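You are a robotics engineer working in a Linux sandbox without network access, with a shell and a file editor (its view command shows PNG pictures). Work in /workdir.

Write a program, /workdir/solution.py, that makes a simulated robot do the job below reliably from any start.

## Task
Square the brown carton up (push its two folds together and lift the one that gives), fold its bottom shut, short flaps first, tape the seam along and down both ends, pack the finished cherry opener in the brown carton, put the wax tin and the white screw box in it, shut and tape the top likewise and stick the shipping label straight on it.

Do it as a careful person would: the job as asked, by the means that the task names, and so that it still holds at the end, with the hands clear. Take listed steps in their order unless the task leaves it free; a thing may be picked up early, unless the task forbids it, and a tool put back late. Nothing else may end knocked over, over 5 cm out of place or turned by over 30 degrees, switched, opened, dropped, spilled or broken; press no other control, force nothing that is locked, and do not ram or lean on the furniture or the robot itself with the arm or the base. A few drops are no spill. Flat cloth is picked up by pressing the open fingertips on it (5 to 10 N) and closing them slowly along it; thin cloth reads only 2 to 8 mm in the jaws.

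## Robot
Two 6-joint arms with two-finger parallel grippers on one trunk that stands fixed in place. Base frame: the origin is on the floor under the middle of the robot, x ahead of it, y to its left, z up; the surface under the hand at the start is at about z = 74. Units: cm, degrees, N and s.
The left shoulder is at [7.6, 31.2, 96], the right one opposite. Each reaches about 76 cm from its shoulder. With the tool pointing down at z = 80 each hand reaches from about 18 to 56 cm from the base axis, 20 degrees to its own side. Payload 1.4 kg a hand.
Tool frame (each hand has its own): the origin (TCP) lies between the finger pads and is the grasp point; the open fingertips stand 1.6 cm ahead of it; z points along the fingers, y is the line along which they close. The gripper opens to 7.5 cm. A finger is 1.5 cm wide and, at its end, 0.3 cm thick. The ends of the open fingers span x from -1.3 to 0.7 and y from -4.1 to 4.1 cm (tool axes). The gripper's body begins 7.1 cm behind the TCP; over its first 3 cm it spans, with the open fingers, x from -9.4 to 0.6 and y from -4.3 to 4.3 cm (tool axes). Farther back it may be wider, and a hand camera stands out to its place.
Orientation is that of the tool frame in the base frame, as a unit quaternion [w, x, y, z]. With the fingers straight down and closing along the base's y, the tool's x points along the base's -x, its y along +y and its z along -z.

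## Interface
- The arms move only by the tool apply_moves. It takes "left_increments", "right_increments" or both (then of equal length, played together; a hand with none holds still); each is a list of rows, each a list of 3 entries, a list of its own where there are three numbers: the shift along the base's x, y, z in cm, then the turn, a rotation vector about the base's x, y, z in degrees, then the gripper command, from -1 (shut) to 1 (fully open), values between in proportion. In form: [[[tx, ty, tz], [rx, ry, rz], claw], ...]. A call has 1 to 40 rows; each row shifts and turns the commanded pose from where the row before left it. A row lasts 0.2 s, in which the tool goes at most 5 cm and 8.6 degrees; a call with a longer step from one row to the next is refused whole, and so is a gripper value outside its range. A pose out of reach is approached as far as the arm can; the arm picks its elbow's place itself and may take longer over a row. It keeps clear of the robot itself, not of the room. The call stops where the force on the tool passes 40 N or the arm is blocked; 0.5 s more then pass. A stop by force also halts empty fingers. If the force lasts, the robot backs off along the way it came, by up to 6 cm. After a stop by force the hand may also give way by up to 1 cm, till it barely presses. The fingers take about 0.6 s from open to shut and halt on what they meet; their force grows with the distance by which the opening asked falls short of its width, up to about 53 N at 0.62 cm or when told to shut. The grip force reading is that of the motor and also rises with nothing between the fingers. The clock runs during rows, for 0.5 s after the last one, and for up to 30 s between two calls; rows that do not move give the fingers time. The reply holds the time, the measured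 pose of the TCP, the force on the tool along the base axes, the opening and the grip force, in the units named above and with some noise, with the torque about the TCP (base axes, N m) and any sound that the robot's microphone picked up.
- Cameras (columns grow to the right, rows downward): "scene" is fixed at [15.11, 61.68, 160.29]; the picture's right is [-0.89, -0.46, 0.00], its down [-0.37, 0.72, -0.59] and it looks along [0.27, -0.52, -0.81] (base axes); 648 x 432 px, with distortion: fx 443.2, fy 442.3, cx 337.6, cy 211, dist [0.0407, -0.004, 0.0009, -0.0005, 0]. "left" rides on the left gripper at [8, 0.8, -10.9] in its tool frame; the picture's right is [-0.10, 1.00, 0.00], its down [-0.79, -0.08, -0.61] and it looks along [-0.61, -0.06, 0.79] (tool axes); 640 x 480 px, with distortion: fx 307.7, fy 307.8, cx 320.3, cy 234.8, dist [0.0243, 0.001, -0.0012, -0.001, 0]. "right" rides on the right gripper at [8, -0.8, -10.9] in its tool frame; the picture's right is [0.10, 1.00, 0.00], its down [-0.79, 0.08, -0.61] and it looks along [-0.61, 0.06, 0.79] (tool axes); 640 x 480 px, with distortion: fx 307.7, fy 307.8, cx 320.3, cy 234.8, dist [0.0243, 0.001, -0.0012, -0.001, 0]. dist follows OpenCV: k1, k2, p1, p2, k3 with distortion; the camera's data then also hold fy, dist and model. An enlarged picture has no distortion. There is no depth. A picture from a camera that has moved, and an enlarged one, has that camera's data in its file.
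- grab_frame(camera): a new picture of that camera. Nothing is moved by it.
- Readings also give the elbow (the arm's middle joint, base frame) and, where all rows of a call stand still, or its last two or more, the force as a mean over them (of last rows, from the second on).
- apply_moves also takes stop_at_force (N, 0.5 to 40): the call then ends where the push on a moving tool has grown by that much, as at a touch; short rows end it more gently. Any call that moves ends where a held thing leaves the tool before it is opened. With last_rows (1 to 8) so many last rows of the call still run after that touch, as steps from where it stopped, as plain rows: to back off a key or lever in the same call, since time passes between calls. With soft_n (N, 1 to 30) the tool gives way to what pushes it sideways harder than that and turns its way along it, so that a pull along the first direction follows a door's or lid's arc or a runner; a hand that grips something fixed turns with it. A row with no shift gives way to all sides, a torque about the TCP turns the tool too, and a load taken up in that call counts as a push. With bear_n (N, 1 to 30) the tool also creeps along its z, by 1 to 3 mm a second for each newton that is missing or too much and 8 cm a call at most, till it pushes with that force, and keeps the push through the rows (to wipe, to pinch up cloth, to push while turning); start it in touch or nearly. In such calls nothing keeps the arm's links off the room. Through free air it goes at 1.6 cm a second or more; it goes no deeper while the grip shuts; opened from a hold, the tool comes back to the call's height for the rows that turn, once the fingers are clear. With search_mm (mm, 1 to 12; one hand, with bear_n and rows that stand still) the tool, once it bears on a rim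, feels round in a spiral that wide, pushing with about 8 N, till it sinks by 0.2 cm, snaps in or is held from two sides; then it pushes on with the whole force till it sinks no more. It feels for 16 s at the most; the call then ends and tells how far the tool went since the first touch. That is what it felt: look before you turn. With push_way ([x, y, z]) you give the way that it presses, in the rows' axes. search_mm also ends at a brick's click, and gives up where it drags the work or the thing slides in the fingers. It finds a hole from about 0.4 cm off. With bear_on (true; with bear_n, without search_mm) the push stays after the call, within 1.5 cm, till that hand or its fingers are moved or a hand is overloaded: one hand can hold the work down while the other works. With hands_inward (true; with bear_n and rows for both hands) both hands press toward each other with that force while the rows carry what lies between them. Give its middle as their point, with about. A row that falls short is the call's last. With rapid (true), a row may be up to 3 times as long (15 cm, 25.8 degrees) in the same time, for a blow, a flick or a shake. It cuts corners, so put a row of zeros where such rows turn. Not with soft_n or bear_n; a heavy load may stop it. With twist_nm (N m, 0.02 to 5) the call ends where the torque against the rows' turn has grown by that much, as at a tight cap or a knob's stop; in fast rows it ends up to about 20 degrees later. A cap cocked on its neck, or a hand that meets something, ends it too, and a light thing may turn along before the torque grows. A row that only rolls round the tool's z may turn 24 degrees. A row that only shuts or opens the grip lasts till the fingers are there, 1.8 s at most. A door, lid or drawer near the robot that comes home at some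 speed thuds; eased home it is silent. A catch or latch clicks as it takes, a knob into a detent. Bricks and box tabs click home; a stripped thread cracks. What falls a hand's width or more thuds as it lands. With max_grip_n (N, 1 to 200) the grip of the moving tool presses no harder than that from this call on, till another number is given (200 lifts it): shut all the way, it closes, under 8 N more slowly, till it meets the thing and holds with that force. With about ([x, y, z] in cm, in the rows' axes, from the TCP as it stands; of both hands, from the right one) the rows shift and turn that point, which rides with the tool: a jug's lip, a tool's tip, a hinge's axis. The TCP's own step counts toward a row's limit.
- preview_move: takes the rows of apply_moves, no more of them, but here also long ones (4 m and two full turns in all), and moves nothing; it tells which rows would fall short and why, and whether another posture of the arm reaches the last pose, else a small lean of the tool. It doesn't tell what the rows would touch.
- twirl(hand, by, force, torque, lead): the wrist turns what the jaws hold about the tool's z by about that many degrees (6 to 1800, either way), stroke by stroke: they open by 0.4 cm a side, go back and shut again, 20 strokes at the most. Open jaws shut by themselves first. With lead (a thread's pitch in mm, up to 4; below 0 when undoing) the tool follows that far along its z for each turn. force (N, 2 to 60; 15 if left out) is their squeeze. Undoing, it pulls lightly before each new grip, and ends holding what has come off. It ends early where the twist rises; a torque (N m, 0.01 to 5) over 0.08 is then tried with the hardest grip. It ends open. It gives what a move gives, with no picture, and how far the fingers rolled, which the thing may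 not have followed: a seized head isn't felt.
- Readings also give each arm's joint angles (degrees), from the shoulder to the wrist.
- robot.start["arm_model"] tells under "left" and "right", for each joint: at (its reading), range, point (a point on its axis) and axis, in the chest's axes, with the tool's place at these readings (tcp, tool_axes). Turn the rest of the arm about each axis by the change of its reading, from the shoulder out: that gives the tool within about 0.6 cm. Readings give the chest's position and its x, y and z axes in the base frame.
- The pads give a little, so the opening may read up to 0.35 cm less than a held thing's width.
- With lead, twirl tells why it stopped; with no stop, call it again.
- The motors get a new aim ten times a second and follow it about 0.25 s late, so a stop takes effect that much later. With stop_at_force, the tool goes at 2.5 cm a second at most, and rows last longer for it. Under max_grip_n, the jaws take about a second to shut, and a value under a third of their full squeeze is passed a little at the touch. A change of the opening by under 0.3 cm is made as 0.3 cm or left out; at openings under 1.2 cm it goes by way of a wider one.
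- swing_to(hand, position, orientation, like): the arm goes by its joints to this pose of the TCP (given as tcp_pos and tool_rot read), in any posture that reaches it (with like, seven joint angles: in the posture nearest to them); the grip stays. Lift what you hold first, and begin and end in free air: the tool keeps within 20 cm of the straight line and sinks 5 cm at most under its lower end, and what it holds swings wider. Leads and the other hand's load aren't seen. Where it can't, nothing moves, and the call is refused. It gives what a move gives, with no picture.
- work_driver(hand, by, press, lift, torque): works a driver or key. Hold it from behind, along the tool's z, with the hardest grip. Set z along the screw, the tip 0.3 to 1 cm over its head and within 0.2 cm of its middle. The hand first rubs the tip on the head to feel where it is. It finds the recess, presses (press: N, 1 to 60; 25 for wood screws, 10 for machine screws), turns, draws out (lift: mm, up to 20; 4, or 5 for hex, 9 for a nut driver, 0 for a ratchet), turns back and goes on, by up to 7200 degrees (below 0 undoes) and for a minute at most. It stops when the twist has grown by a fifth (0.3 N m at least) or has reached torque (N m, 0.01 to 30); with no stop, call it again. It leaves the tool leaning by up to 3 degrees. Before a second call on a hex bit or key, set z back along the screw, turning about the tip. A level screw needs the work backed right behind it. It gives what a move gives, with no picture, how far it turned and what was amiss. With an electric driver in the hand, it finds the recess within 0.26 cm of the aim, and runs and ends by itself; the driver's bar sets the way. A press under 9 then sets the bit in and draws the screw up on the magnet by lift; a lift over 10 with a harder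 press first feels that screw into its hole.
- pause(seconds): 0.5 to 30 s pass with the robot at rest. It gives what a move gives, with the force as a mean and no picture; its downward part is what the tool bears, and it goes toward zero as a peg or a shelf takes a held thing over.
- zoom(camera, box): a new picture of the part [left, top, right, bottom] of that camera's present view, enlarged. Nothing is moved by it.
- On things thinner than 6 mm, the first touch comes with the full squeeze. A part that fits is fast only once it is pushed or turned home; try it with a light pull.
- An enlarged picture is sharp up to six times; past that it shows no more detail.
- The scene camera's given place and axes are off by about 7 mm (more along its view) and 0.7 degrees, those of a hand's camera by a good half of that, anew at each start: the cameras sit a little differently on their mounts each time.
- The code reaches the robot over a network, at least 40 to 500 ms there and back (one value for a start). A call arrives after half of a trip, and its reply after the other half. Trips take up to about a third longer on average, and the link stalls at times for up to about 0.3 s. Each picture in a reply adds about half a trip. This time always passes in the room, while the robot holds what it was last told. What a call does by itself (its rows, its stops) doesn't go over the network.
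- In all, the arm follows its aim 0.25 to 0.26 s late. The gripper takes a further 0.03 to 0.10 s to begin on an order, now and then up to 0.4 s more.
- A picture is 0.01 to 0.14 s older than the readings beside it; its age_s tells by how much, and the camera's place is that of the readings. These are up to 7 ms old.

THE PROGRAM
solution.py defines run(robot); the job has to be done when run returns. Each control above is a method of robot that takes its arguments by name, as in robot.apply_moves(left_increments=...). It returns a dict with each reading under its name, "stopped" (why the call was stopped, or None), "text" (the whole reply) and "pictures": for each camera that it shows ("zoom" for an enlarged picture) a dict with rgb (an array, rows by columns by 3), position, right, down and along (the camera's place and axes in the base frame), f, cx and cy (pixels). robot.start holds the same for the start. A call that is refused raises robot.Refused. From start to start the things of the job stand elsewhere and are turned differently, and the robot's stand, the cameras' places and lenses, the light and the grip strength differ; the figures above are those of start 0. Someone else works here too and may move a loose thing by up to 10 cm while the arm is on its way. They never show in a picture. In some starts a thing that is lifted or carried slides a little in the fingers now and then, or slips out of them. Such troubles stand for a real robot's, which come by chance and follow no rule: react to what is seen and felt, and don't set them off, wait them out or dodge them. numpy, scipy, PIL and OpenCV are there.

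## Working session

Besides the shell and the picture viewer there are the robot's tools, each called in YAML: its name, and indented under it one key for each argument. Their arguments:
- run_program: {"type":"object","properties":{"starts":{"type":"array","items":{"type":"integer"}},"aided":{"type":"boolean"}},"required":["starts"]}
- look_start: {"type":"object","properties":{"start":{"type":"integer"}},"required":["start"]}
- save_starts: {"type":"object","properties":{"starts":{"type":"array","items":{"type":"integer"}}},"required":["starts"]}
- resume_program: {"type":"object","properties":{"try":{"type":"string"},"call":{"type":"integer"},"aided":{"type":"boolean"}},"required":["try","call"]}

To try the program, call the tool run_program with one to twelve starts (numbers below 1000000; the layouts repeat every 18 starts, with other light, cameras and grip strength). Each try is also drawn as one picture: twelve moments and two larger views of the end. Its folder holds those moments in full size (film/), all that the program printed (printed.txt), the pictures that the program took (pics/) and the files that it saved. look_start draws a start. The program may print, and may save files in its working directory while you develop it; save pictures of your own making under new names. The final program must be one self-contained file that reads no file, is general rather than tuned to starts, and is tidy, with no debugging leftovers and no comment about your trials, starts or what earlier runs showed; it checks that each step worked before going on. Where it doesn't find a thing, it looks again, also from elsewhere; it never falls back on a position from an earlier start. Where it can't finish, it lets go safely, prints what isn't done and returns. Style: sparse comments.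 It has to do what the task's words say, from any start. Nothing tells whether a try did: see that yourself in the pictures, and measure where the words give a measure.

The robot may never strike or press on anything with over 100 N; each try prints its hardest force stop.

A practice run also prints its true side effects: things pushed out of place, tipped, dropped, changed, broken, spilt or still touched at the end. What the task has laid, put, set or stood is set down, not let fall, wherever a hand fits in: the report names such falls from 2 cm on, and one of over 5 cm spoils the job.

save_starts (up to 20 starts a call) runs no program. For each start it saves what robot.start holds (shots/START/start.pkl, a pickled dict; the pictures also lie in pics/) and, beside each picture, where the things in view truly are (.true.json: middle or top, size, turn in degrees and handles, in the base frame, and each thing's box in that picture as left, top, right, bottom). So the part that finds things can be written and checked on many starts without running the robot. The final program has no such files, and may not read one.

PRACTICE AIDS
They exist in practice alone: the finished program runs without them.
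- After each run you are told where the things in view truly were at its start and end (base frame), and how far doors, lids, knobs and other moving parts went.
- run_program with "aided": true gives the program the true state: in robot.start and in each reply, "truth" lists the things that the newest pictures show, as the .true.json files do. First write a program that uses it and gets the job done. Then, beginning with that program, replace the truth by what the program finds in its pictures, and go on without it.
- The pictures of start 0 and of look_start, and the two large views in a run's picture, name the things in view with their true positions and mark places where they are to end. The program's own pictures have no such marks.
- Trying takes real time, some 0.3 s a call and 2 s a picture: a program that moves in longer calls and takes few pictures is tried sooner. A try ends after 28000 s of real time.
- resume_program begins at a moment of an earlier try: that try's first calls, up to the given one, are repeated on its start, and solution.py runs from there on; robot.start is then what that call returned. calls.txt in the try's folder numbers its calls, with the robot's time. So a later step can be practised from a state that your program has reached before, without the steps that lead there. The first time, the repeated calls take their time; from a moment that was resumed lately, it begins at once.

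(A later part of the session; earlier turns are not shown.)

View /workdir/dev/scenes0.png

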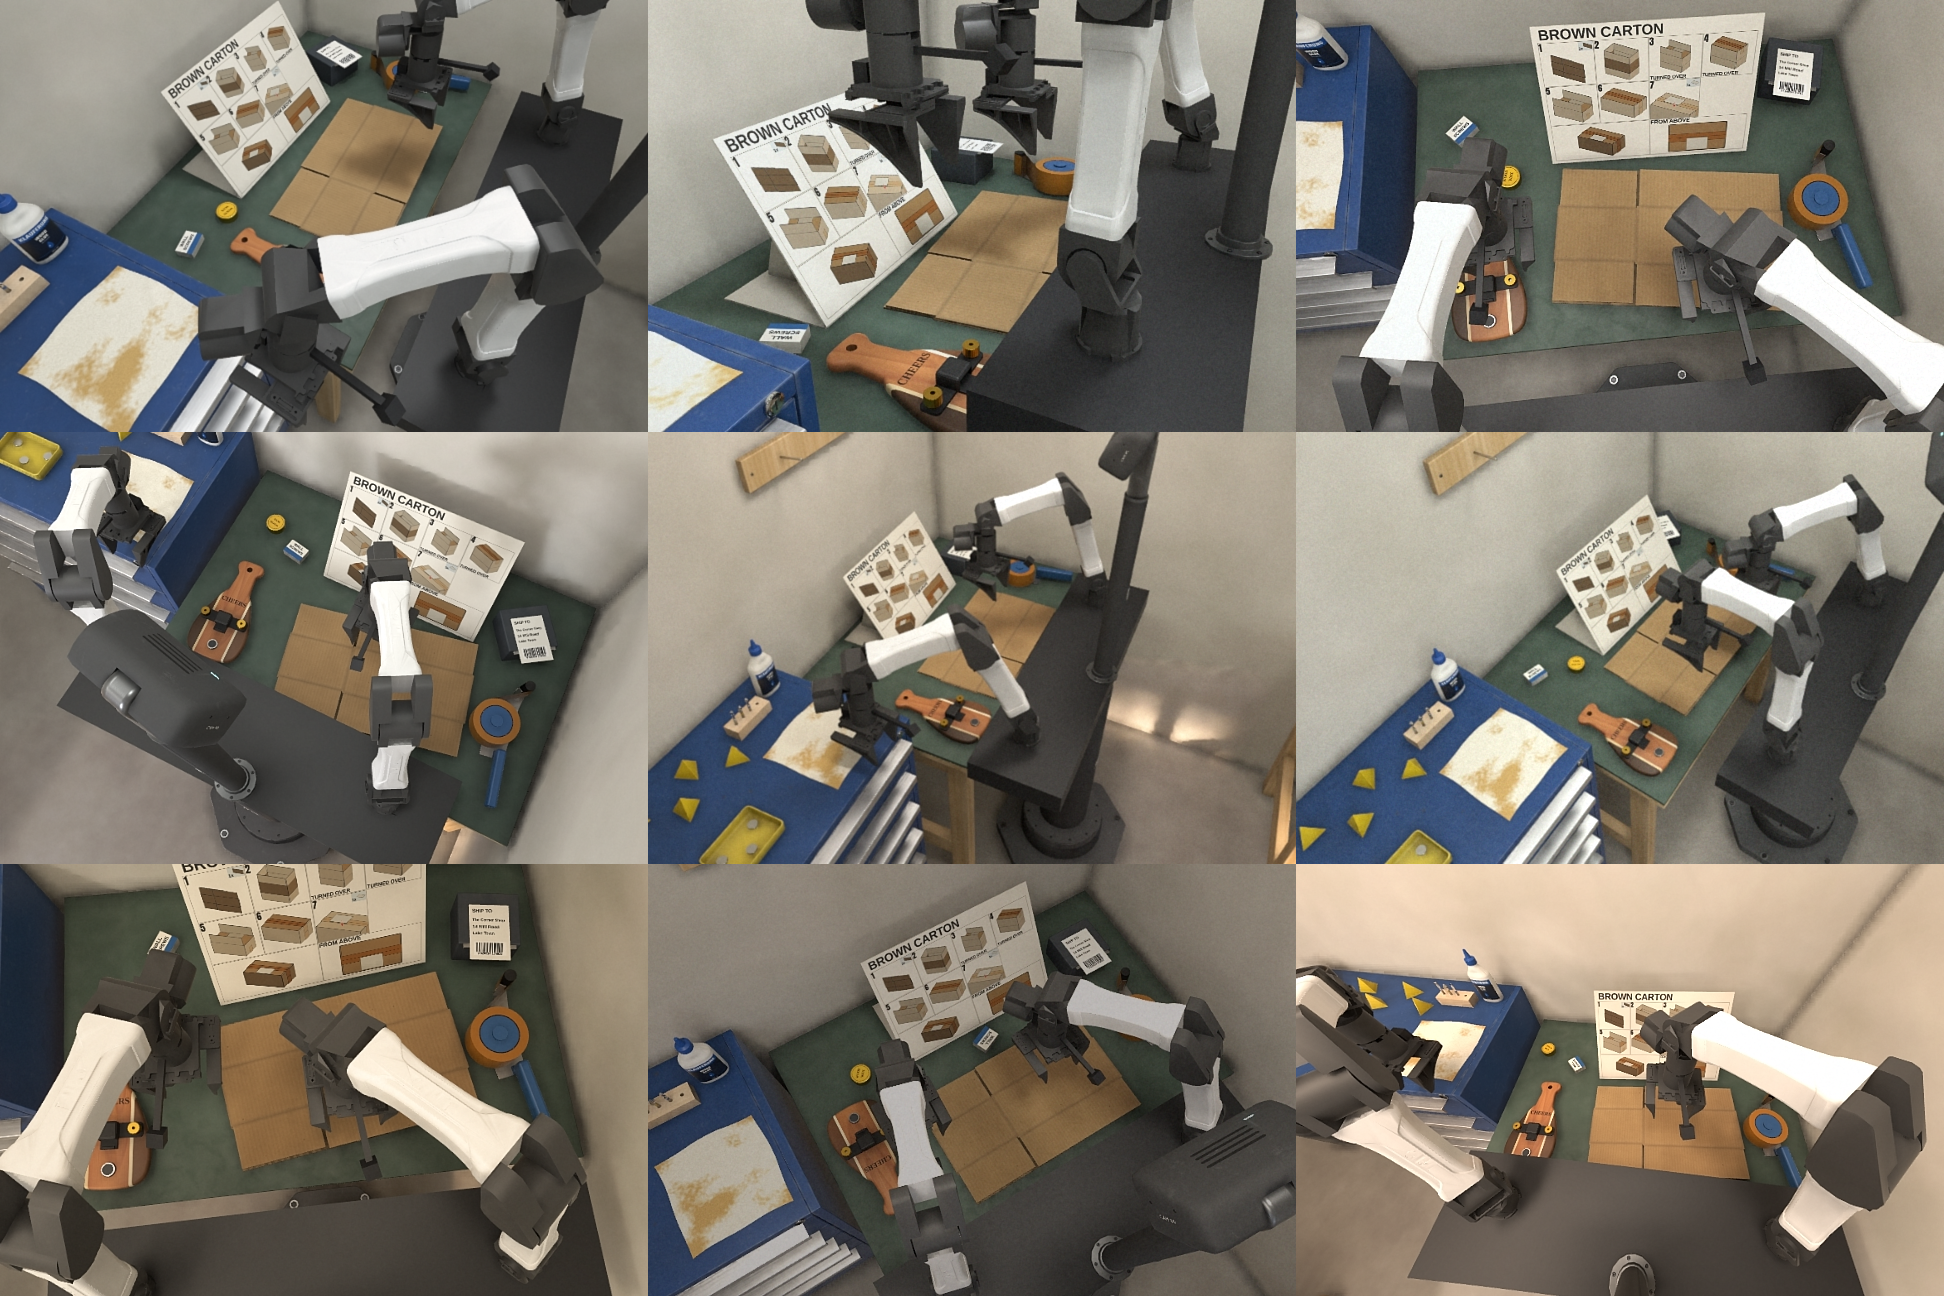

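View /workdir/dev/scenes1.png

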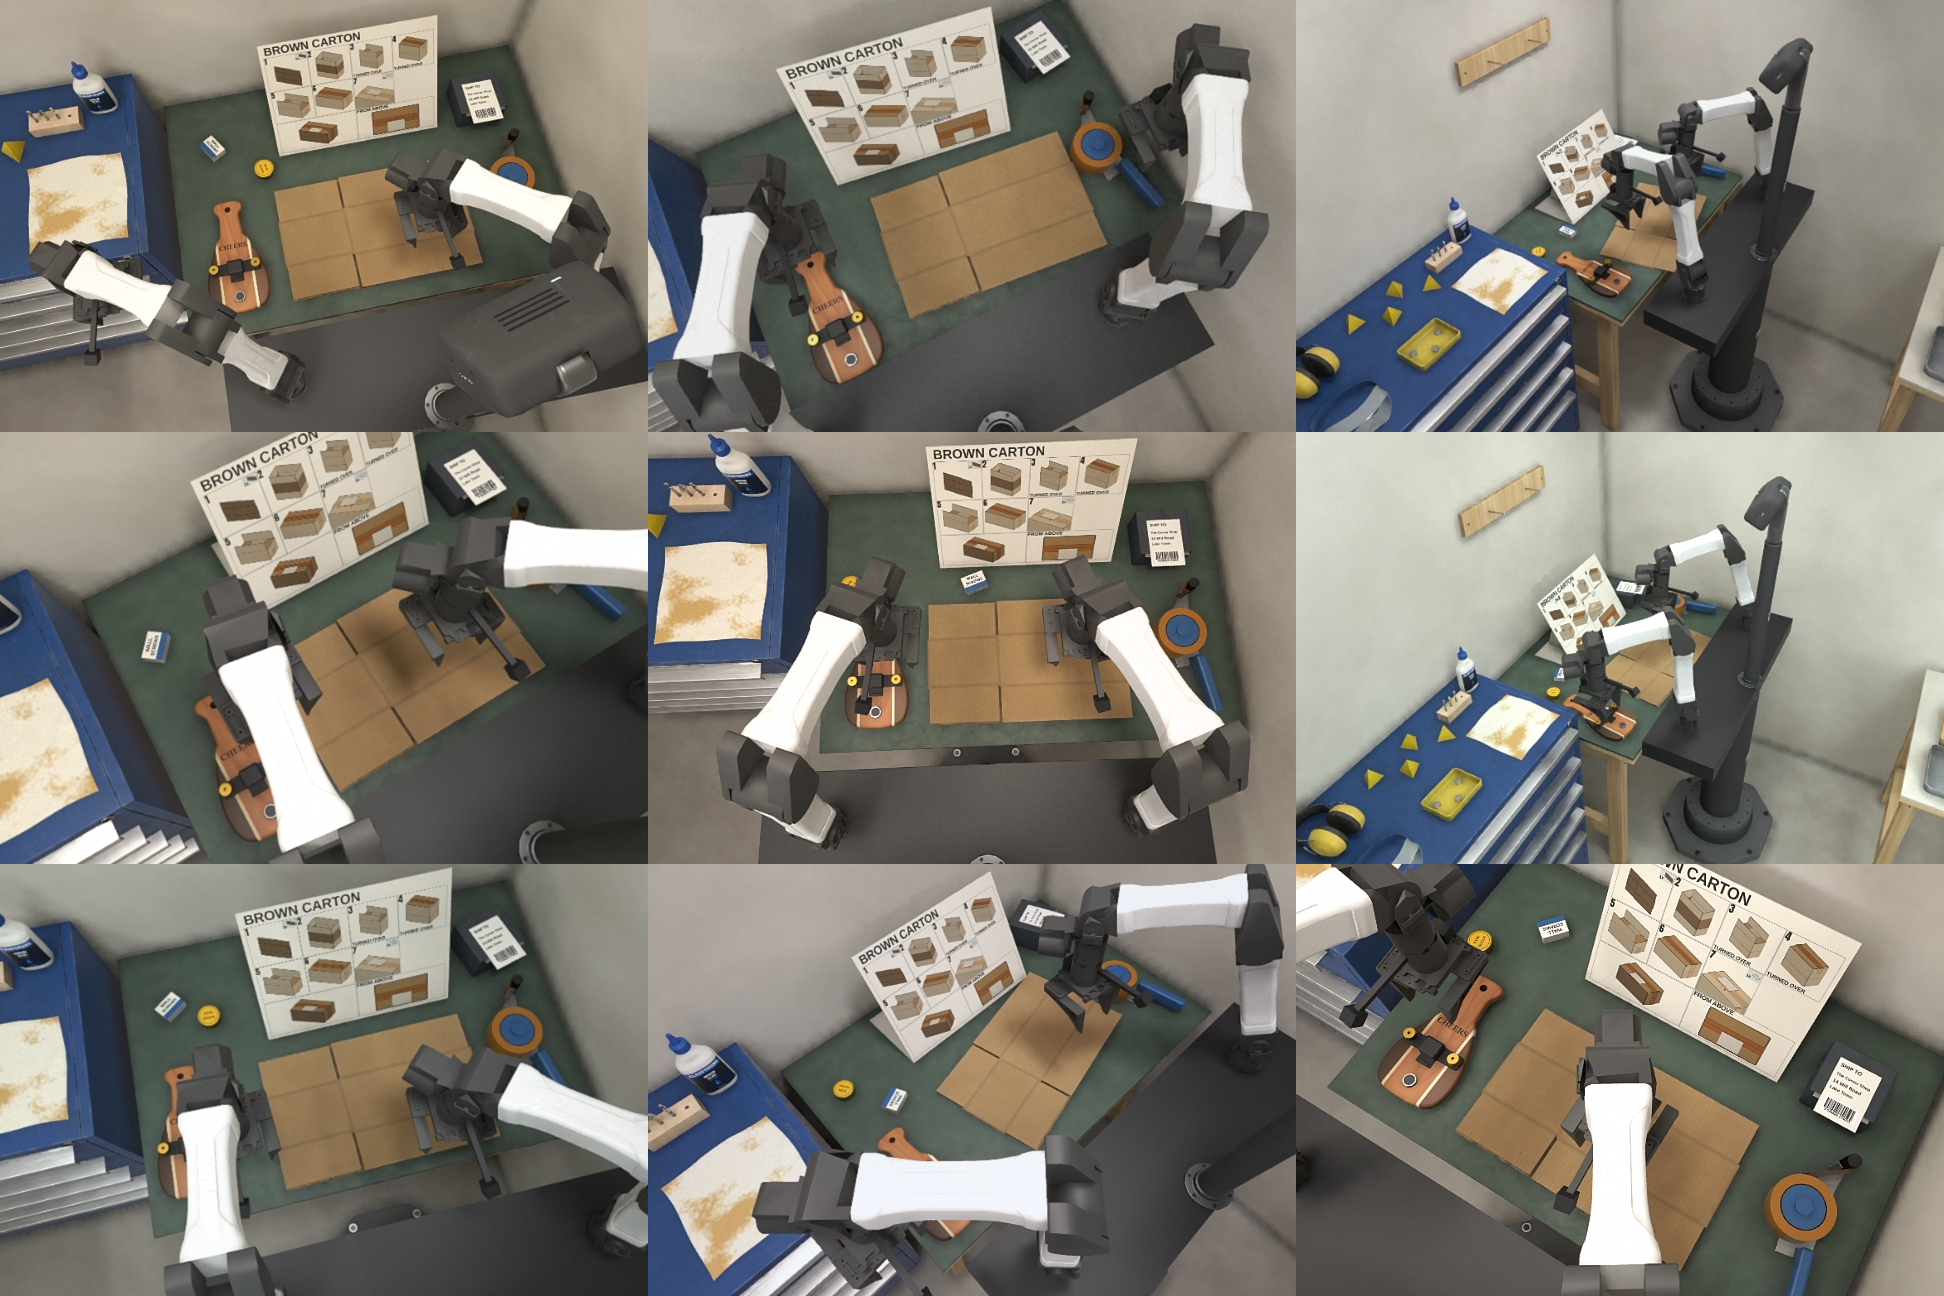

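```bash
cd /workdir; cat > solution.py <<'E'
import numpy as np, json, time
from PIL import Image
def run(robot):
    print(dir(robot))
    print(json.dumps(robot.start.get('truth'))[:6000])
    T={t['name']:t for t in robot.start['truth']} if isinstance(robot.start['truth'],list) else None
    p=robot.start['pictures']['scene']
    def proj(X):
        d=np.array(X)-p['position']; z=d@p['along']
        return np.array([p['cx']+p['f']*(d@p['right'])/z,p['cy']+p['f']*(d@p['down'])/z]),p['f']/z
    for n,r in [('leaflet',24),('blue tape gun',17),('shipping label',11),('finished cherry opener',16)]:
        if n not in T: continue
        c,s=proj(T[n]['centre'])
        box=[int(max(0,c[0]-r*s*1.2)),int(max(0,c[1]-r*s)),int(min(648,c[0]+r*s*1.2)),int(min(432,c[1]+r*s))]
        t=time.time()
        z=robot.zoom(camera='scene',box=box)
        print(n,z['text'],z['pictures']['zoom']['rgb'].shape,time.time()-t)
        if n=='leaflet':
            l,t_,r_,b=box
            for i in range(2):
                for j in range(2):
                    robot.zoom(camera='scene',box=[int(l+(r_-l)*(.1+.35*i)),int(t_+(b-t_)*(.1+.35*j)),int(l+(r_-l)*(.58+.35*i)),int(t_+(b-t_)*(.55+.35*j))])
E
```

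```text
(no output)
```

run_program:
  starts: [13,1]
  aided: true

```text
start 13: the program ran to its end; ended at 3 s after 8 calls; force stops 0; side effects: none; picture: runs/003_start13/film.png
truly, at the start (base frame, cm): brown carton middle [39.5, -2.8, 74.2], turned -90.0 degrees; finished cherry opener middle [39.0, 24.0, 76.0], turned 180.0 degrees; brown carton inside top [34.0, -2.8, 82.6], turned -90.0 degrees; wax tin middle [59.0, 30.3, 75.1], turned 144.0 degrees; white screw box middle [58.9, 0.7, 75.0], turned -70.0 degrees; shipping label middle [64.5, -44.0, 81.5], turned -90.0 degrees; brown carton back wall middle [39.5, -19.2, 75.1], turned to 178.0 degrees (shut 90.0, open 0.0); brown carton back bottom flap middle [29.2, -19.2, 75.1], turned to 0.0 degrees (shut 90.0, open 0.0); brown carton left wall middle [39.5, 4.0, 74.9], turned to 2.0 degrees (shut 90.0, open 0.0); brown carton left bottom flap middle [29.6, 4.0, 74.9], turned to 0.0 degrees (shut 90.0, open 0.0); brown carton back top flap middle [49.8, -19.2, 75.1], turned to 0.0 degrees (shut 90.0, open 0.0); brown carton front bottom flap middle [29.2, -2.8, 74.2], turned to 0.0 degrees (shut 90.0, open 0.0); brown carton left top flap middle [49.4, 4.0, 74.9], turned to 0.0 degrees (shut 90.0, open 0.0); brown carton front top flap middle [49.8, -2.8, 74.2], turned to 0.0 degrees (shut 90.0, open 0.0); blue tape gun middle [40.4, -47.6, 76.9], turned 10.0 degrees; leaflet middle [72.9, -12.0, 87.3], turned -90.0 degrees
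truly, at the end (base frame, cm): brown carton middle [39.5, -2.8, 74.2], turned -90.0 degrees; finished cherry opener middle [39.0, 24.0, 76.0], turned 180.0 degrees; brown carton inside top [34.0, -2.8, 82.6], turned -90.0 degrees; wax tin middle [59.0, 30.3, 75.1], turned 144.0 degrees; white screw box middle [58.9, 0.7, 75.0], turned -70.0 degrees; shipping label middle [64.5, -44.0, 81.5], turned -90.0 degrees; brown carton back wall middle [39.5, -19.2, 75.1], turned to 178.0 degrees (shut 90.0, open 0.0); brown carton back bottom flap middle [29.2, -19.2, 75.1], turned to 0.0 degrees (shut 90.0, open 0.0); brown carton left wall middle [39.5, 4.0, 74.9], turned to 2.0 degrees (shut 90.0, open 0.0); brown carton left bottom flap middle [29.6, 4.0, 74.9], turned to 0.0 degrees (shut 90.0, open 0.0); brown carton back top flap middle [49.8, -19.2, 75.1], turned to 0.0 degrees (shut 90.0, open 0.0); brown carton front bottom flap middle [29.2, -2.8, 74.2], turned to 0.0 degrees (shut 90.0, open 0.0); brown carton left top flap middle [49.4, 4.0, 74.9], turned to 0.0 degrees (shut 90.0, open 0.0); brown carton front top flap middle [49.8, -2.8, 74.2], turned to 0.0 degrees (shut 90.0, open 0.0); blue tape gun middle [40.4, -47.6, 76.9], turned 10.0 degrees; leaflet middle [72.9, -12.0, 87.3], turned -90.0 degrees
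truly, parts that move: brown carton back wall turns from 90 (shut) to 0 (open) degrees: 178 at the start, 178 to 178 on the way, 178 at the end; brown carton back bottom flap turns from 90 (shut) to 0 (open) degrees: 0 at the start, 0 to 0 on the way, 0 at the end; brown carton left wall turns from 90 (shut) to 0 (open) degrees: 2 at the start, 2 to 2 on the way, 2 at the end; brown carton left bottom flap turns from 90 (shut) to 0 (open) degrees: 0 at the start, 0 to 0 on the way, 0 at the end; brown carton back top flap turns from 90 (shut) to 0 (open) degrees: 0 at the start, 0 to 0 on the way, 0 at the end; brown carton front bottom flap turns from 90 (shut) to 0 (open) degrees: 0 at the start, 0 to 0 on the way, 0 at the end; brown carton left top flap turns from 90 (shut) to 0 (open) degrees: 0 at the start, 0 to 0 on the way, 0 at the end; brown carton front top flap turns from 90 (shut) to 0 (open) degrees: 0 at the start, 0 to 0 on the way, 0 at the end
 "foot_top_z": [74.0, 76.0]}, {"name": "shipping label", "centre": [64.5, -44.0, 81.5], "size": [7.6, 11.4, 0.0], "yaw": -90.0, "tilt": 0, "foot_top_z": [81.4, 81.6]}, {"name": "brown carton back wall", "centre": [39.5, -19.2, 75.1], "moves": "turns", "axis": [-1.0, 0.0, 0.0], "pivot": [39.5, -34.2, 74.9], "now": 178.0, "shut_open": [90.0, 0.0]}, {"name": "brown carton back bottom flap", "centre": [29.2, -19.2, 75.1], "handles": [[25.9, -24.1, 75.1]], "moves": "turns", "axis": [0.0, -1.0, 0.0], "pivot": [33.4, -19.2, 75.1], "now": 0.0, "shut_open": [90.0, 0.0]}, {"name": "brown carton left wall", "centre": [39.5, 4.0, 74.9], "moves": "turns", "axis": [-1.0, 0.0, 0.0], "pivot": [39.5, -4.2, 75.0], "now": 2.0, "shut_open": [90.0, 0.0]}, {"name": "brown carton left bottom flap", "centre": [29.6, 4.0, 74.9], "handles":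 [[26.3, 1.4, 74.9]], "moves": "turns", "axis": [0.0, -1.0, 0.03], "pivot": [33.8, 4.0, 74.9], "now": 0.0, "shut_open": [90.0, 0.0]}, {"name": "brown carton back top flap", "centre": [49.8, -19.2, 75.1], "handles": [[53.1, -19.2, 75.1]], "moves": "turns", "axis": [0.0, 1.0, 0.0], "pivot": [45.6, -19.2, 75.1], "now": 0.0, "shut_open": [90.0, 0.0]}, {"name": "brown carton front bottom flap", "centre": [29.2, -2.8, 74.2], "handles": [[25.9, 2.1, 74.2]], "moves": "turns", "axis": [0.0, 1.0, 0.0], "pivot": [33.4, -2.8, 74.2], "now": 0.0, "shut_open": [90.0, 0.0]}, {"name": "brown carton left top flap", "centre": [49.4, 4.0, 74.9], "handles": [[52.7, 4.0, 74.9]], "moves": "turns", "axis": [0.0, 1.0, -0.03], "pivot": [45.2, 4.0, 74.9], "now": 0.0, "shut_open": [90.0, 0.0]}, {"name": "brown carton front top flap", "centre": [49.8, -2.8, 74.2], "handles": [[53.1, -2.8, 74.2]], "moves": "turns", "axis": [0.0, -1.0, 0.0], "pivot": [45.6, -2.8, 74.2], "now": 0.0, "shut_open": [90.0, 0.0]}, {"name": "blue tape gun", "centre": [40.4, -47.6, 76.9], "size": [30.7, 12.5, 5.8], "yaw": 10.0, "tilt": 0, "foot_top_z": [74.0, 79.8], "handles": [[31.5, -50.9, 76.9]]}, {"name": "leaflet", "centre": [72.9, -12.0, 87.3], "size": [42.0, 19.3, 26.5], "yaw": -90.0, "tilt": 0, "foot_top_z": [74.0, 100.5]}]
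leaflet 2.46 times; it has an f, cx and cy of its own (436, 648, 3) 0.7373290061950684
blue tape gun 2.95 times; it has an f, cx and cy of its own (436, 648, 3) 0.7042112350463867
shipping label 4.65 times; it has an f, cx and cy of its own (436, 648, 3) 0.7172861099243164
finished cherry opener 3.14 times; it has an f, cx and cy of its own (436, 648, 3) 0.9137043952941895

start 1: the program ran to its end; ended at 3 s after 8 calls; force stops 0; side effects: none; picture: runs/003_start1/film.png
truly, at the start (base frame, cm): brown carton middle [29.4, 4.8, 74.2], turned -83.0 degrees; finished cherry opener middle [27.2, 32.7, 76.0], turned -180.0 degrees; brown carton inside top [24.0, 4.1, 82.6], turned -83.0 degrees; wax tin middle [47.8, 42.0, 75.1], turned -175.0 degrees; white screw box middle [49.1, 34.0, 75.0], turned 23.0 degrees; shipping label middle [54.3, -34.8, 81.5], turned -85.0 degrees; brown carton back wall middle [31.4, -11.6, 75.1], turned to 178.0 degrees (shut 90.0, open 0.0); brown carton back bottom flap middle [21.2, -12.8, 75.1], turned to 0.0 degrees (shut 90.0, open 0.0); brown carton front bottom flap middle [19.2, 3.6, 74.2], turned to 0.0 degrees (shut 90.0, open 0.0); brown carton back top flap middle [41.5, -10.4, 75.1], turned to 0.0 degrees (shut 90.0, open 0.0); brown carton left wall middle [28.6, 11.5, 74.9], turned to 2.0 degrees (shut 90.0, open 0.0); brown carton front top flap middle [39.6, 6.0, 74.2], turned to 0.0 degrees (shut 90.0, open 0.0); brown carton left bottom flap middle [18.8, 10.3, 74.9], turned to 0.0 degrees (shut 90.0, open 0.0); brown carton left top flap middle [38.4, 12.7, 74.9], turned to 0.0 degrees (shut 90.0, open 0.0); leaflet middle [56.4, 8.3, 87.3], turned -89.0 degrees; blue tape gun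 middle [30.4, -37.6, 76.9], turned 10.0 degrees
truly, at the end (base frame, cm): brown carton middle [29.4, 4.8, 74.2], turned -83.0 degrees; finished cherry opener middle [27.2, 32.7, 76.0], turned -180.0 degrees; brown carton inside top [24.0, 4.1, 82.6], turned -83.0 degrees; wax tin middle [47.8, 42.0, 75.1], turned -175.0 degrees; white screw box middle [49.1, 34.0, 75.0], turned 23.0 degrees; shipping label middle [54.3, -34.8, 81.5], turned -85.0 degrees; brown carton back wall middle [31.4, -11.6, 75.1], turned to 178.0 degrees (shut 90.0, open 0.0); brown carton back bottom flap middle [21.2, -12.8, 75.1], turned to 0.0 degrees (shut 90.0, open 0.0); brown carton front bottom flap middle [19.2, 3.6, 74.2], turned to 0.0 degrees (shut 90.0, open 0.0); brown carton back top flap middle [41.5, -10.4, 75.1], turned to 0.0 degrees (shut 90.0, open 0.0); brown carton left wall middle [28.6, 11.5, 74.9], turned to 2.0 degrees (shut 90.0, open 0.0); brown carton front top flap middle [39.6, 6.0, 74.2], turned to 0.0 degrees (shut 90.0, open 0.0); brown carton left bottom flap middle [18.8, 10.3, 74.9], turned to 0.0 degrees (shut 90.0, open 0.0); brown carton left top flap middle [38.4, 12.7, 74.9], turned to 0.0 degrees (shut 90.0, open 0.0); leaflet middle [56.4, 8.3, 87.3], turned -89.0 degrees; blue tape gun middle [30.4, -37.6, 76.9], turned 10.0 degrees
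truly, parts that move: brown carton back wall turns from 90 (shut) to 0 (open) degrees: 178 at the start, 178 to 178 on the way, 178 at the end; brown carton back bottom flap turns from 90 (shut) to 0 (open) degrees: 0 at the start, 0 to 0 on the way, 0 at the end; brown carton front bottom flap turns from 90 (shut) to 0 (open) degrees: 0 at the start, 0 to 0 on the way, 0 at the end; brown carton back top flap turns from 90 (shut) to 0 (open) degrees: 0 at the start, 0 to 0 on the way, 0 at the end; brown carton left wall turns from 90 (shut) to 0 (open) degrees: 2 at the start, 2 to 2 on the way, 2 at the end; brown carton front top flap turns from 90 (shut) to 0 (open) degrees: 0 at the start, 0 to 0 on the way, 0 at the end; brown carton left bottom flap turns from 90 (shut) to 0 (open) degrees: 0 at the start, 0 to 0 on the way, 0 at the end; brown carton left top flap turns from 90 (shut) to 0 (open) degrees: 0 at the start, 0 to 0 on the way, 0 at the end
0, 76.0]}, {"name": "shipping label", "centre": [54.3, -34.8, 81.5], "size": [7.6, 11.4, 0.0], "yaw": -85.0, "tilt": 0, "foot_top_z": [81.4, 81.6]}, {"name": "brown carton back wall", "centre": [31.4, -11.6, 75.1], "moves": "turns", "axis": [-0.99, -0.12, 0.0], "pivot": [33.1, -26.5, 74.9], "now": 178.0, "shut_open": [90.0, 0.0]}, {"name": "brown carton back bottom flap", "centre": [21.2, -12.8, 75.1], "handles": [[18.4, -18.1, 75.1]], "moves": "turns", "axis": [0.12, -0.99, 0.0], "pivot": [25.3, -12.3, 75.1], "now": 0.0, "shut_open": [90.0, 0.0]}, {"name": "brown carton front bottom flap", "centre": [19.2, 3.6, 74.2], "handles": [[15.3, 8.0, 74.2]], "moves": "turns", "axis": [-0.12, 0.99, 0.0], "pivot": [23.4, 4.1, 74.2], "now": 0.0, "shut_open": [90.0, 0.0]}, {"name": "brown carton back top flap", "centre": [41.5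, -10.4, 75.1], "handles": [[44.9, -10.0, 75.1]], "moves": "turns", "axis": [-0.12, 0.99, 0.0], "pivot": [37.4, -10.9, 75.1], "now": 0.0, "shut_open": [90.0, 0.0]}, {"name": "brown carton left wall", "centre": [28.6, 11.5, 74.9], "moves": "turns", "axis": [-0.99, -0.12, 0.0], "pivot": [29.6, 3.3, 75.0], "now": 2.0, "shut_open": [90.0, 0.0]}, {"name": "brown carton front top flap", "centre": [39.6, 6.0, 74.2], "handles": [[42.9, 6.4, 74.2]], "moves": "turns", "axis": [0.12, -0.99, 0.0], "pivot": [35.4, 5.5, 74.2], "now": 0.0, "shut_open": [90.0, 0.0]}, {"name": "brown carton left bottom flap", "centre": [18.8, 10.3, 74.9], "handles": [[15.8, 7.3, 74.9]], "moves": "turns", "axis": [0.12, -0.99, 0.03], "pivot": [23.0, 10.8, 74.9], "now": 0.0, "shut_open": [90.0, 0.0]}, {"name": "brown carton left top flap", "centre": [38.4, 12.7, 74.9], "handles": [[41.7, 13.0, 74.9]], "moves": "turns", "axis": [-0.12, 0.99, -0.03], "pivot": [34.2, 12.2, 74.9], "now": 0.0, "shut_open": [90.0, 0.0]}, {"name": "leaflet", "centre": [56.4, 8.3, 87.3], "size": [42.0, 19.3, 26.5], "yaw": -89.0, "tilt": 0, "foot_top_z": [74.0, 100.5]}, {"name": "blue tape gun", "centre": [30.4, -37.6, 76.9], "size": [30.7, 12.5, 5.8], "yaw": 10.0, "tilt": 0, "foot_top_z": [74.0, 79.8], "handles": [[21.5, -40.9, 76.9]]}]
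leaflet 1.55 times; it has an f, cx and cy of its own (436, 648, 3) 0.8585619926452637
blue tape gun 2.87 times; it has an f, cx and cy of its own (436, 648, 3) 0.7457489967346191
shipping label 4.64 times; it has an f, cx and cy of its own (436, 648, 3) 0.8640248775482178
finished cherry opener 2.13 times; it has an f, cx and cy of its own (436, 648, 3) 0.8982570171356201
```

```bash
cd /workdir; ls -R runs/003_start13; cat runs/003_start13/calls.txt; head -c 600 runs/003_start13/printed.txt; cat > dev/mont.py <<'E'
import sys,numpy as np
from PIL import Image,ImageDraw
out=sys.argv[1]; cols=int(sys.argv[2]); w=int(sys.argv[3]); fs=sys.argv[4:]
ims=[Image.open(f).convert('RGB') for f in fs]
h=max(int(i.height*w/i.width) for i in ims)
rows=(len(ims)+cols-1)//cols
M=Image.new('RGB',(cols*w,rows*h))
for k,i in enumerate(ims):
    j=i.resize((w,int(i.height*w/i.width)),Image.LANCZOS)
    d=ImageDraw.Draw(j); t=fs[k].split('/')[-1][:-4]; d.rectangle([0,0,6*len(t)+4,11],fill=(0,0,0)); d.text((2,0),t,fill=(255,255,0))
    M.paste(j,((k%cols)*w,(k//cols)*h))
M.save(out)
E
python3 dev/mont.py dev/m.png 3 648 runs/003_start13/pics/*zoom*.png $(ls runs/003_start1/pics/*zoom*.png | tail -3)
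```

```text
runs/003_start13:
calls.txt
film
film.png
pics
printed.txt
solution.py

runs/003_start13/film:
00_0s.png
01_0s.png
02_0s.png
03_0s.png
04_0s.png
05_0s.png
06_3s.png
07_3s.png
08_3s.png
09_3s.png
10_3s.png
11_3s.png

runs/003_start13/pics:
000_left.json
000_left.png
000_right.json
000_right.png
000_scene.json
000_scene.png
001_zoom.json
001_zoom.png
002_zoom.json
002_zoom.png
003_zoom.json
003_zoom.png
004_zoom.json
004_zoom.png
005_zoom.json
005_zoom.png
006_zoom.json
006_zoom.png
007_zoom.json
007_zoom.png
008_zoom.json
008_zoom.png
1 0.2 s zoom
2 0.6 s zoom
3 1.0 s zoom
4 1.4 s zoom
5 1.8 s zoom
6 2.2 s zoom
7 2.6 s zoom
8 3.0 s zoom
['Refused', '__class__', '__delattr__', '__dict__', '__dir__', '__doc__', '__eq__', '__firstlineno__', '__format__', '__ge__', '__getattr__', '__getattribute__', '__getstate__', '__gt__', '__hash__', '__init__', '__init_subclass__', '__le__', '__lt__', '__module__', '__ne__', '__new__', '__reduce__', '__reduce_ex__', '__repr__', '__setattr__', '__sizeof__', '__static_attributes__', '__str__', '__subclasshook__', '__weakref__', '_answer', '_n', 'start']
[{"name": "brown carton", "centre": [39.5, -2.8, 74.2], "size": [30.0, 12.1, 0.4], "yaw": -90.0, "tilt": 0, "foot_top_z": [74.0, 74.3]}, {"name
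```

View /workdir/dev/m.png

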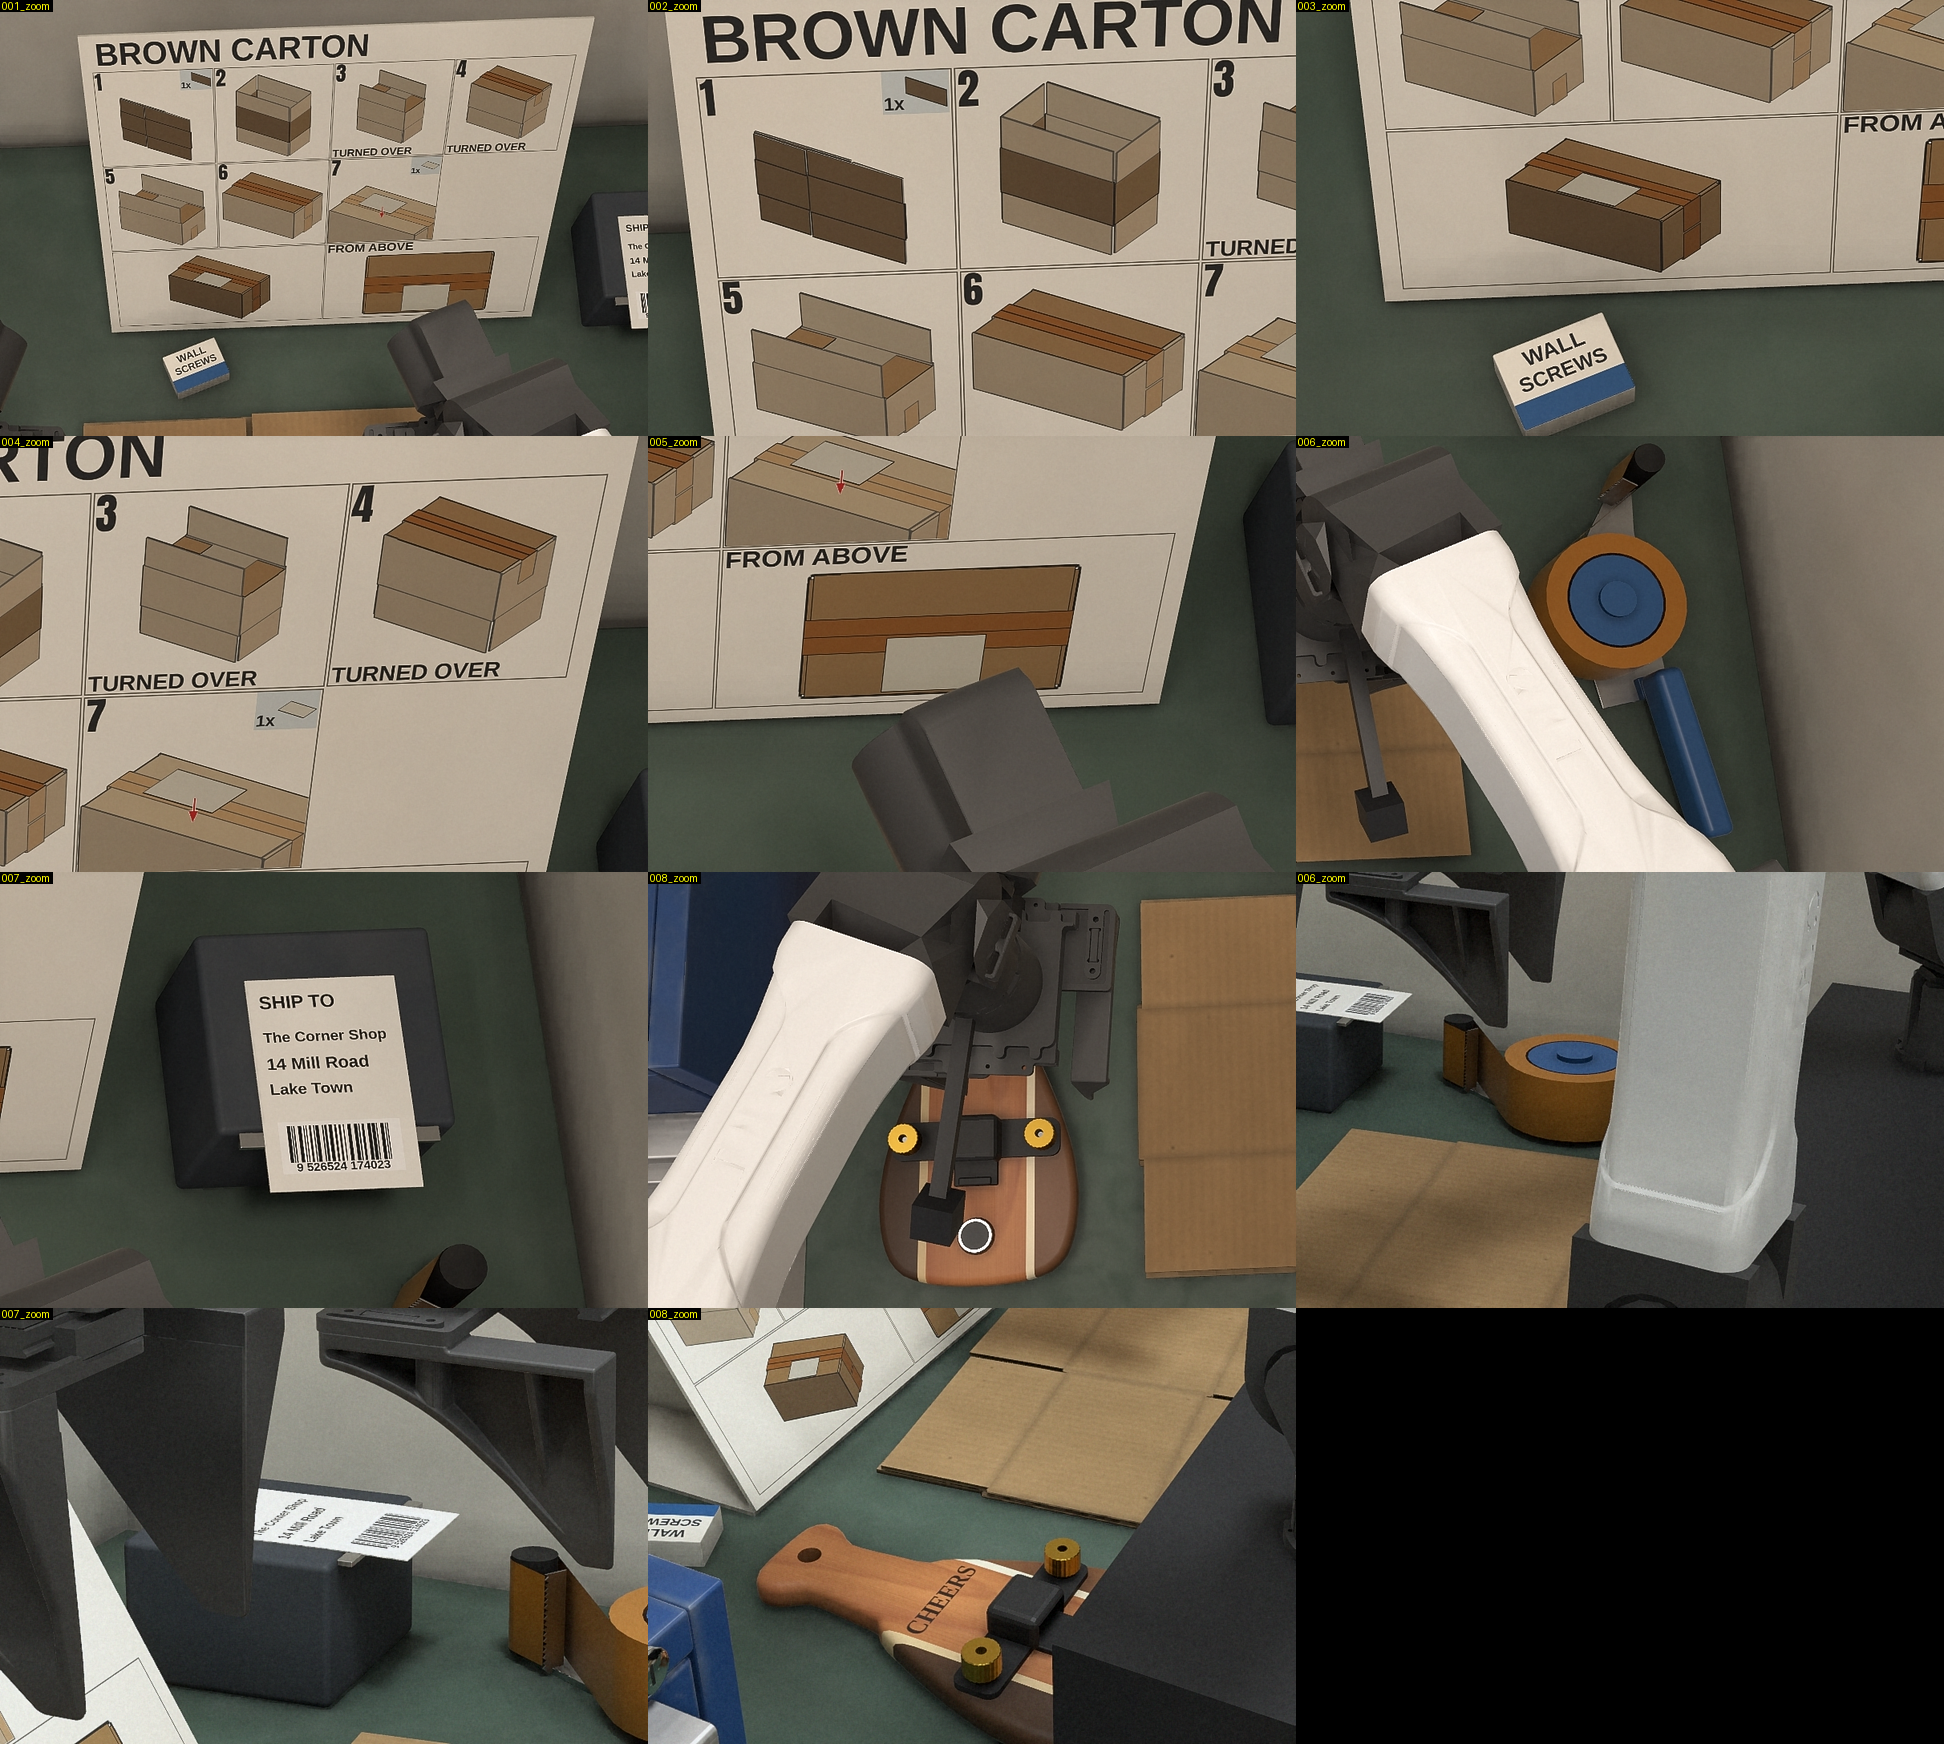

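View /workdir/runs/003_start13/film.png

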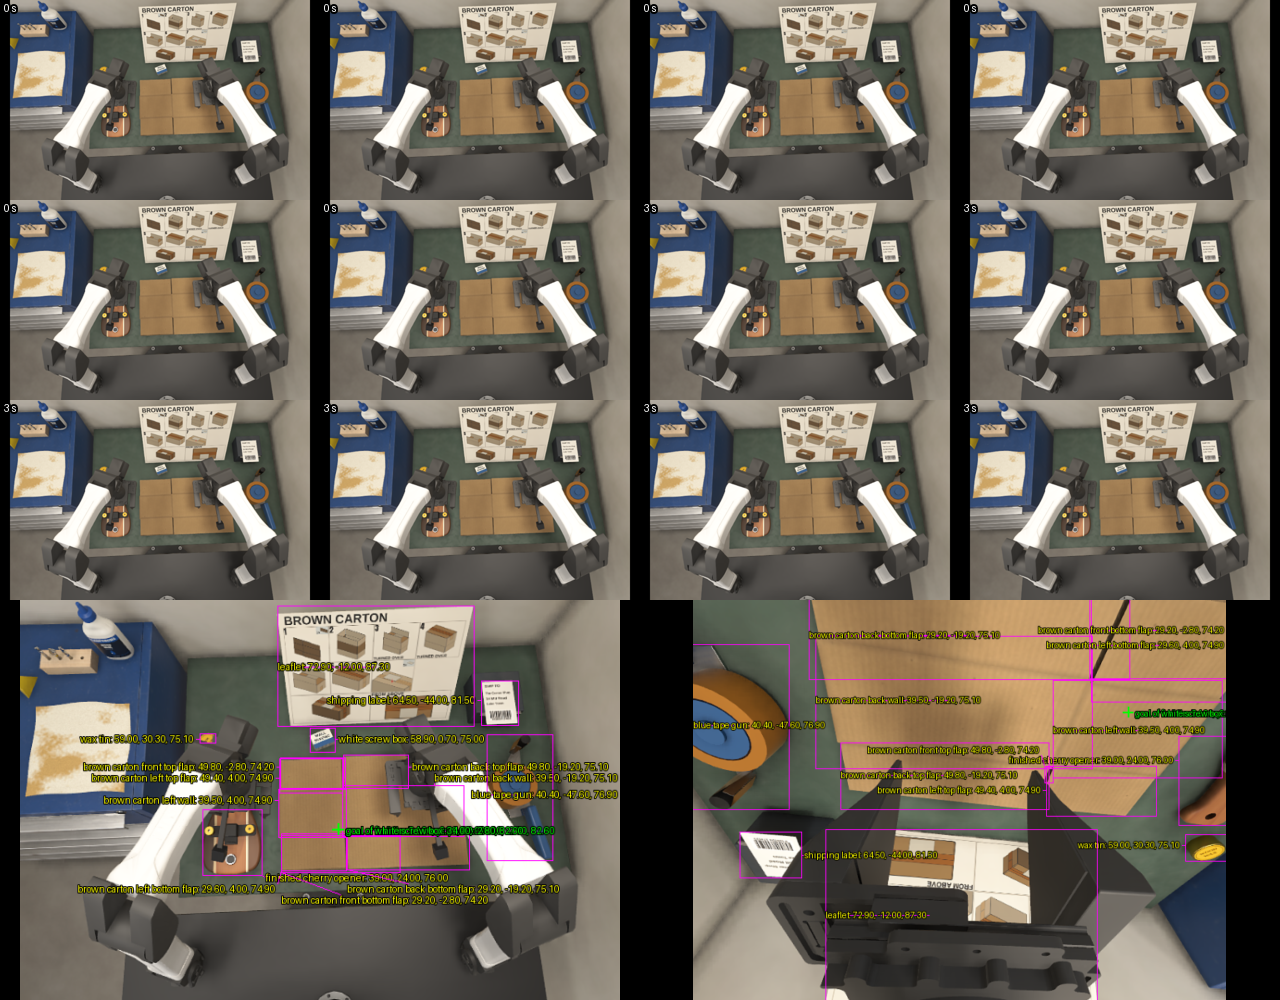

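save_starts:
  starts: [18,19,20,21,22,23,24,25,26,27,28,29,30,31,32,33,34,35]

```text
shots/18: start.pkl, pics/000_scene.true.json, pics/000_right.true.json, pics/000_left.true.json
shots/19: start.pkl, pics/000_scene.true.json, pics/000_right.true.json, pics/000_left.true.json
shots/20: start.pkl, pics/000_scene.true.json, pics/000_right.true.json, pics/000_left.true.json
shots/21: start.pkl, pics/000_scene.true.json, pics/000_right.true.json, pics/000_left.true.json
shots/22: start.pkl, pics/000_scene.true.json, pics/000_right.true.json, pics/000_left.true.json
shots/23: start.pkl, pics/000_scene.true.json, pics/000_right.true.json, pics/000_left.true.json
shots/24: start.pkl, pics/000_scene.true.json, pics/000_right.true.json, pics/000_left.true.json
shots/25: start.pkl, pics/000_scene.true.json, pics/000_right.true.json, pics/000_left.true.json
shots/26: start.pkl, pics/000_scene.true.json, pics/000_right.true.json, pics/000_left.true.json
shots/27: start.pkl, pics/000_scene.true.json, pics/000_right.true.json, pics/000_left.true.json
shots/28: start.pkl, pics/000_scene.true.json, pics/000_right.true.json, pics/000_left.true.json
shots/29: start.pkl, pics/000_scene.true.json, pics/000_right.true.json, pics/000_left.true.json
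shots/30: start.pkl, pics/000_scene.true.json, pics/000_right.true.json, pics/000_left.true.json
shots/31: start.pkl, pics/000_scene.true.json, pics/000_right.true.json, pics/000_left.true.json
shots/32: start.pkl, pics/000_scene.true.json, pics/000_right.true.json, pics/000_left.true.json
shots/33: start.pkl, pics/000_scene.true.json, pics/000_right.true.json, pics/000_left.true.json
shots/34: start.pkl, pics/000_scene.true.json, pics/000_right.true.json, pics/000_left.true.json
shots/35: start.pkl, pics/000_scene.true.json, pics/000_right.true.json, pics/000_left.true.json
```

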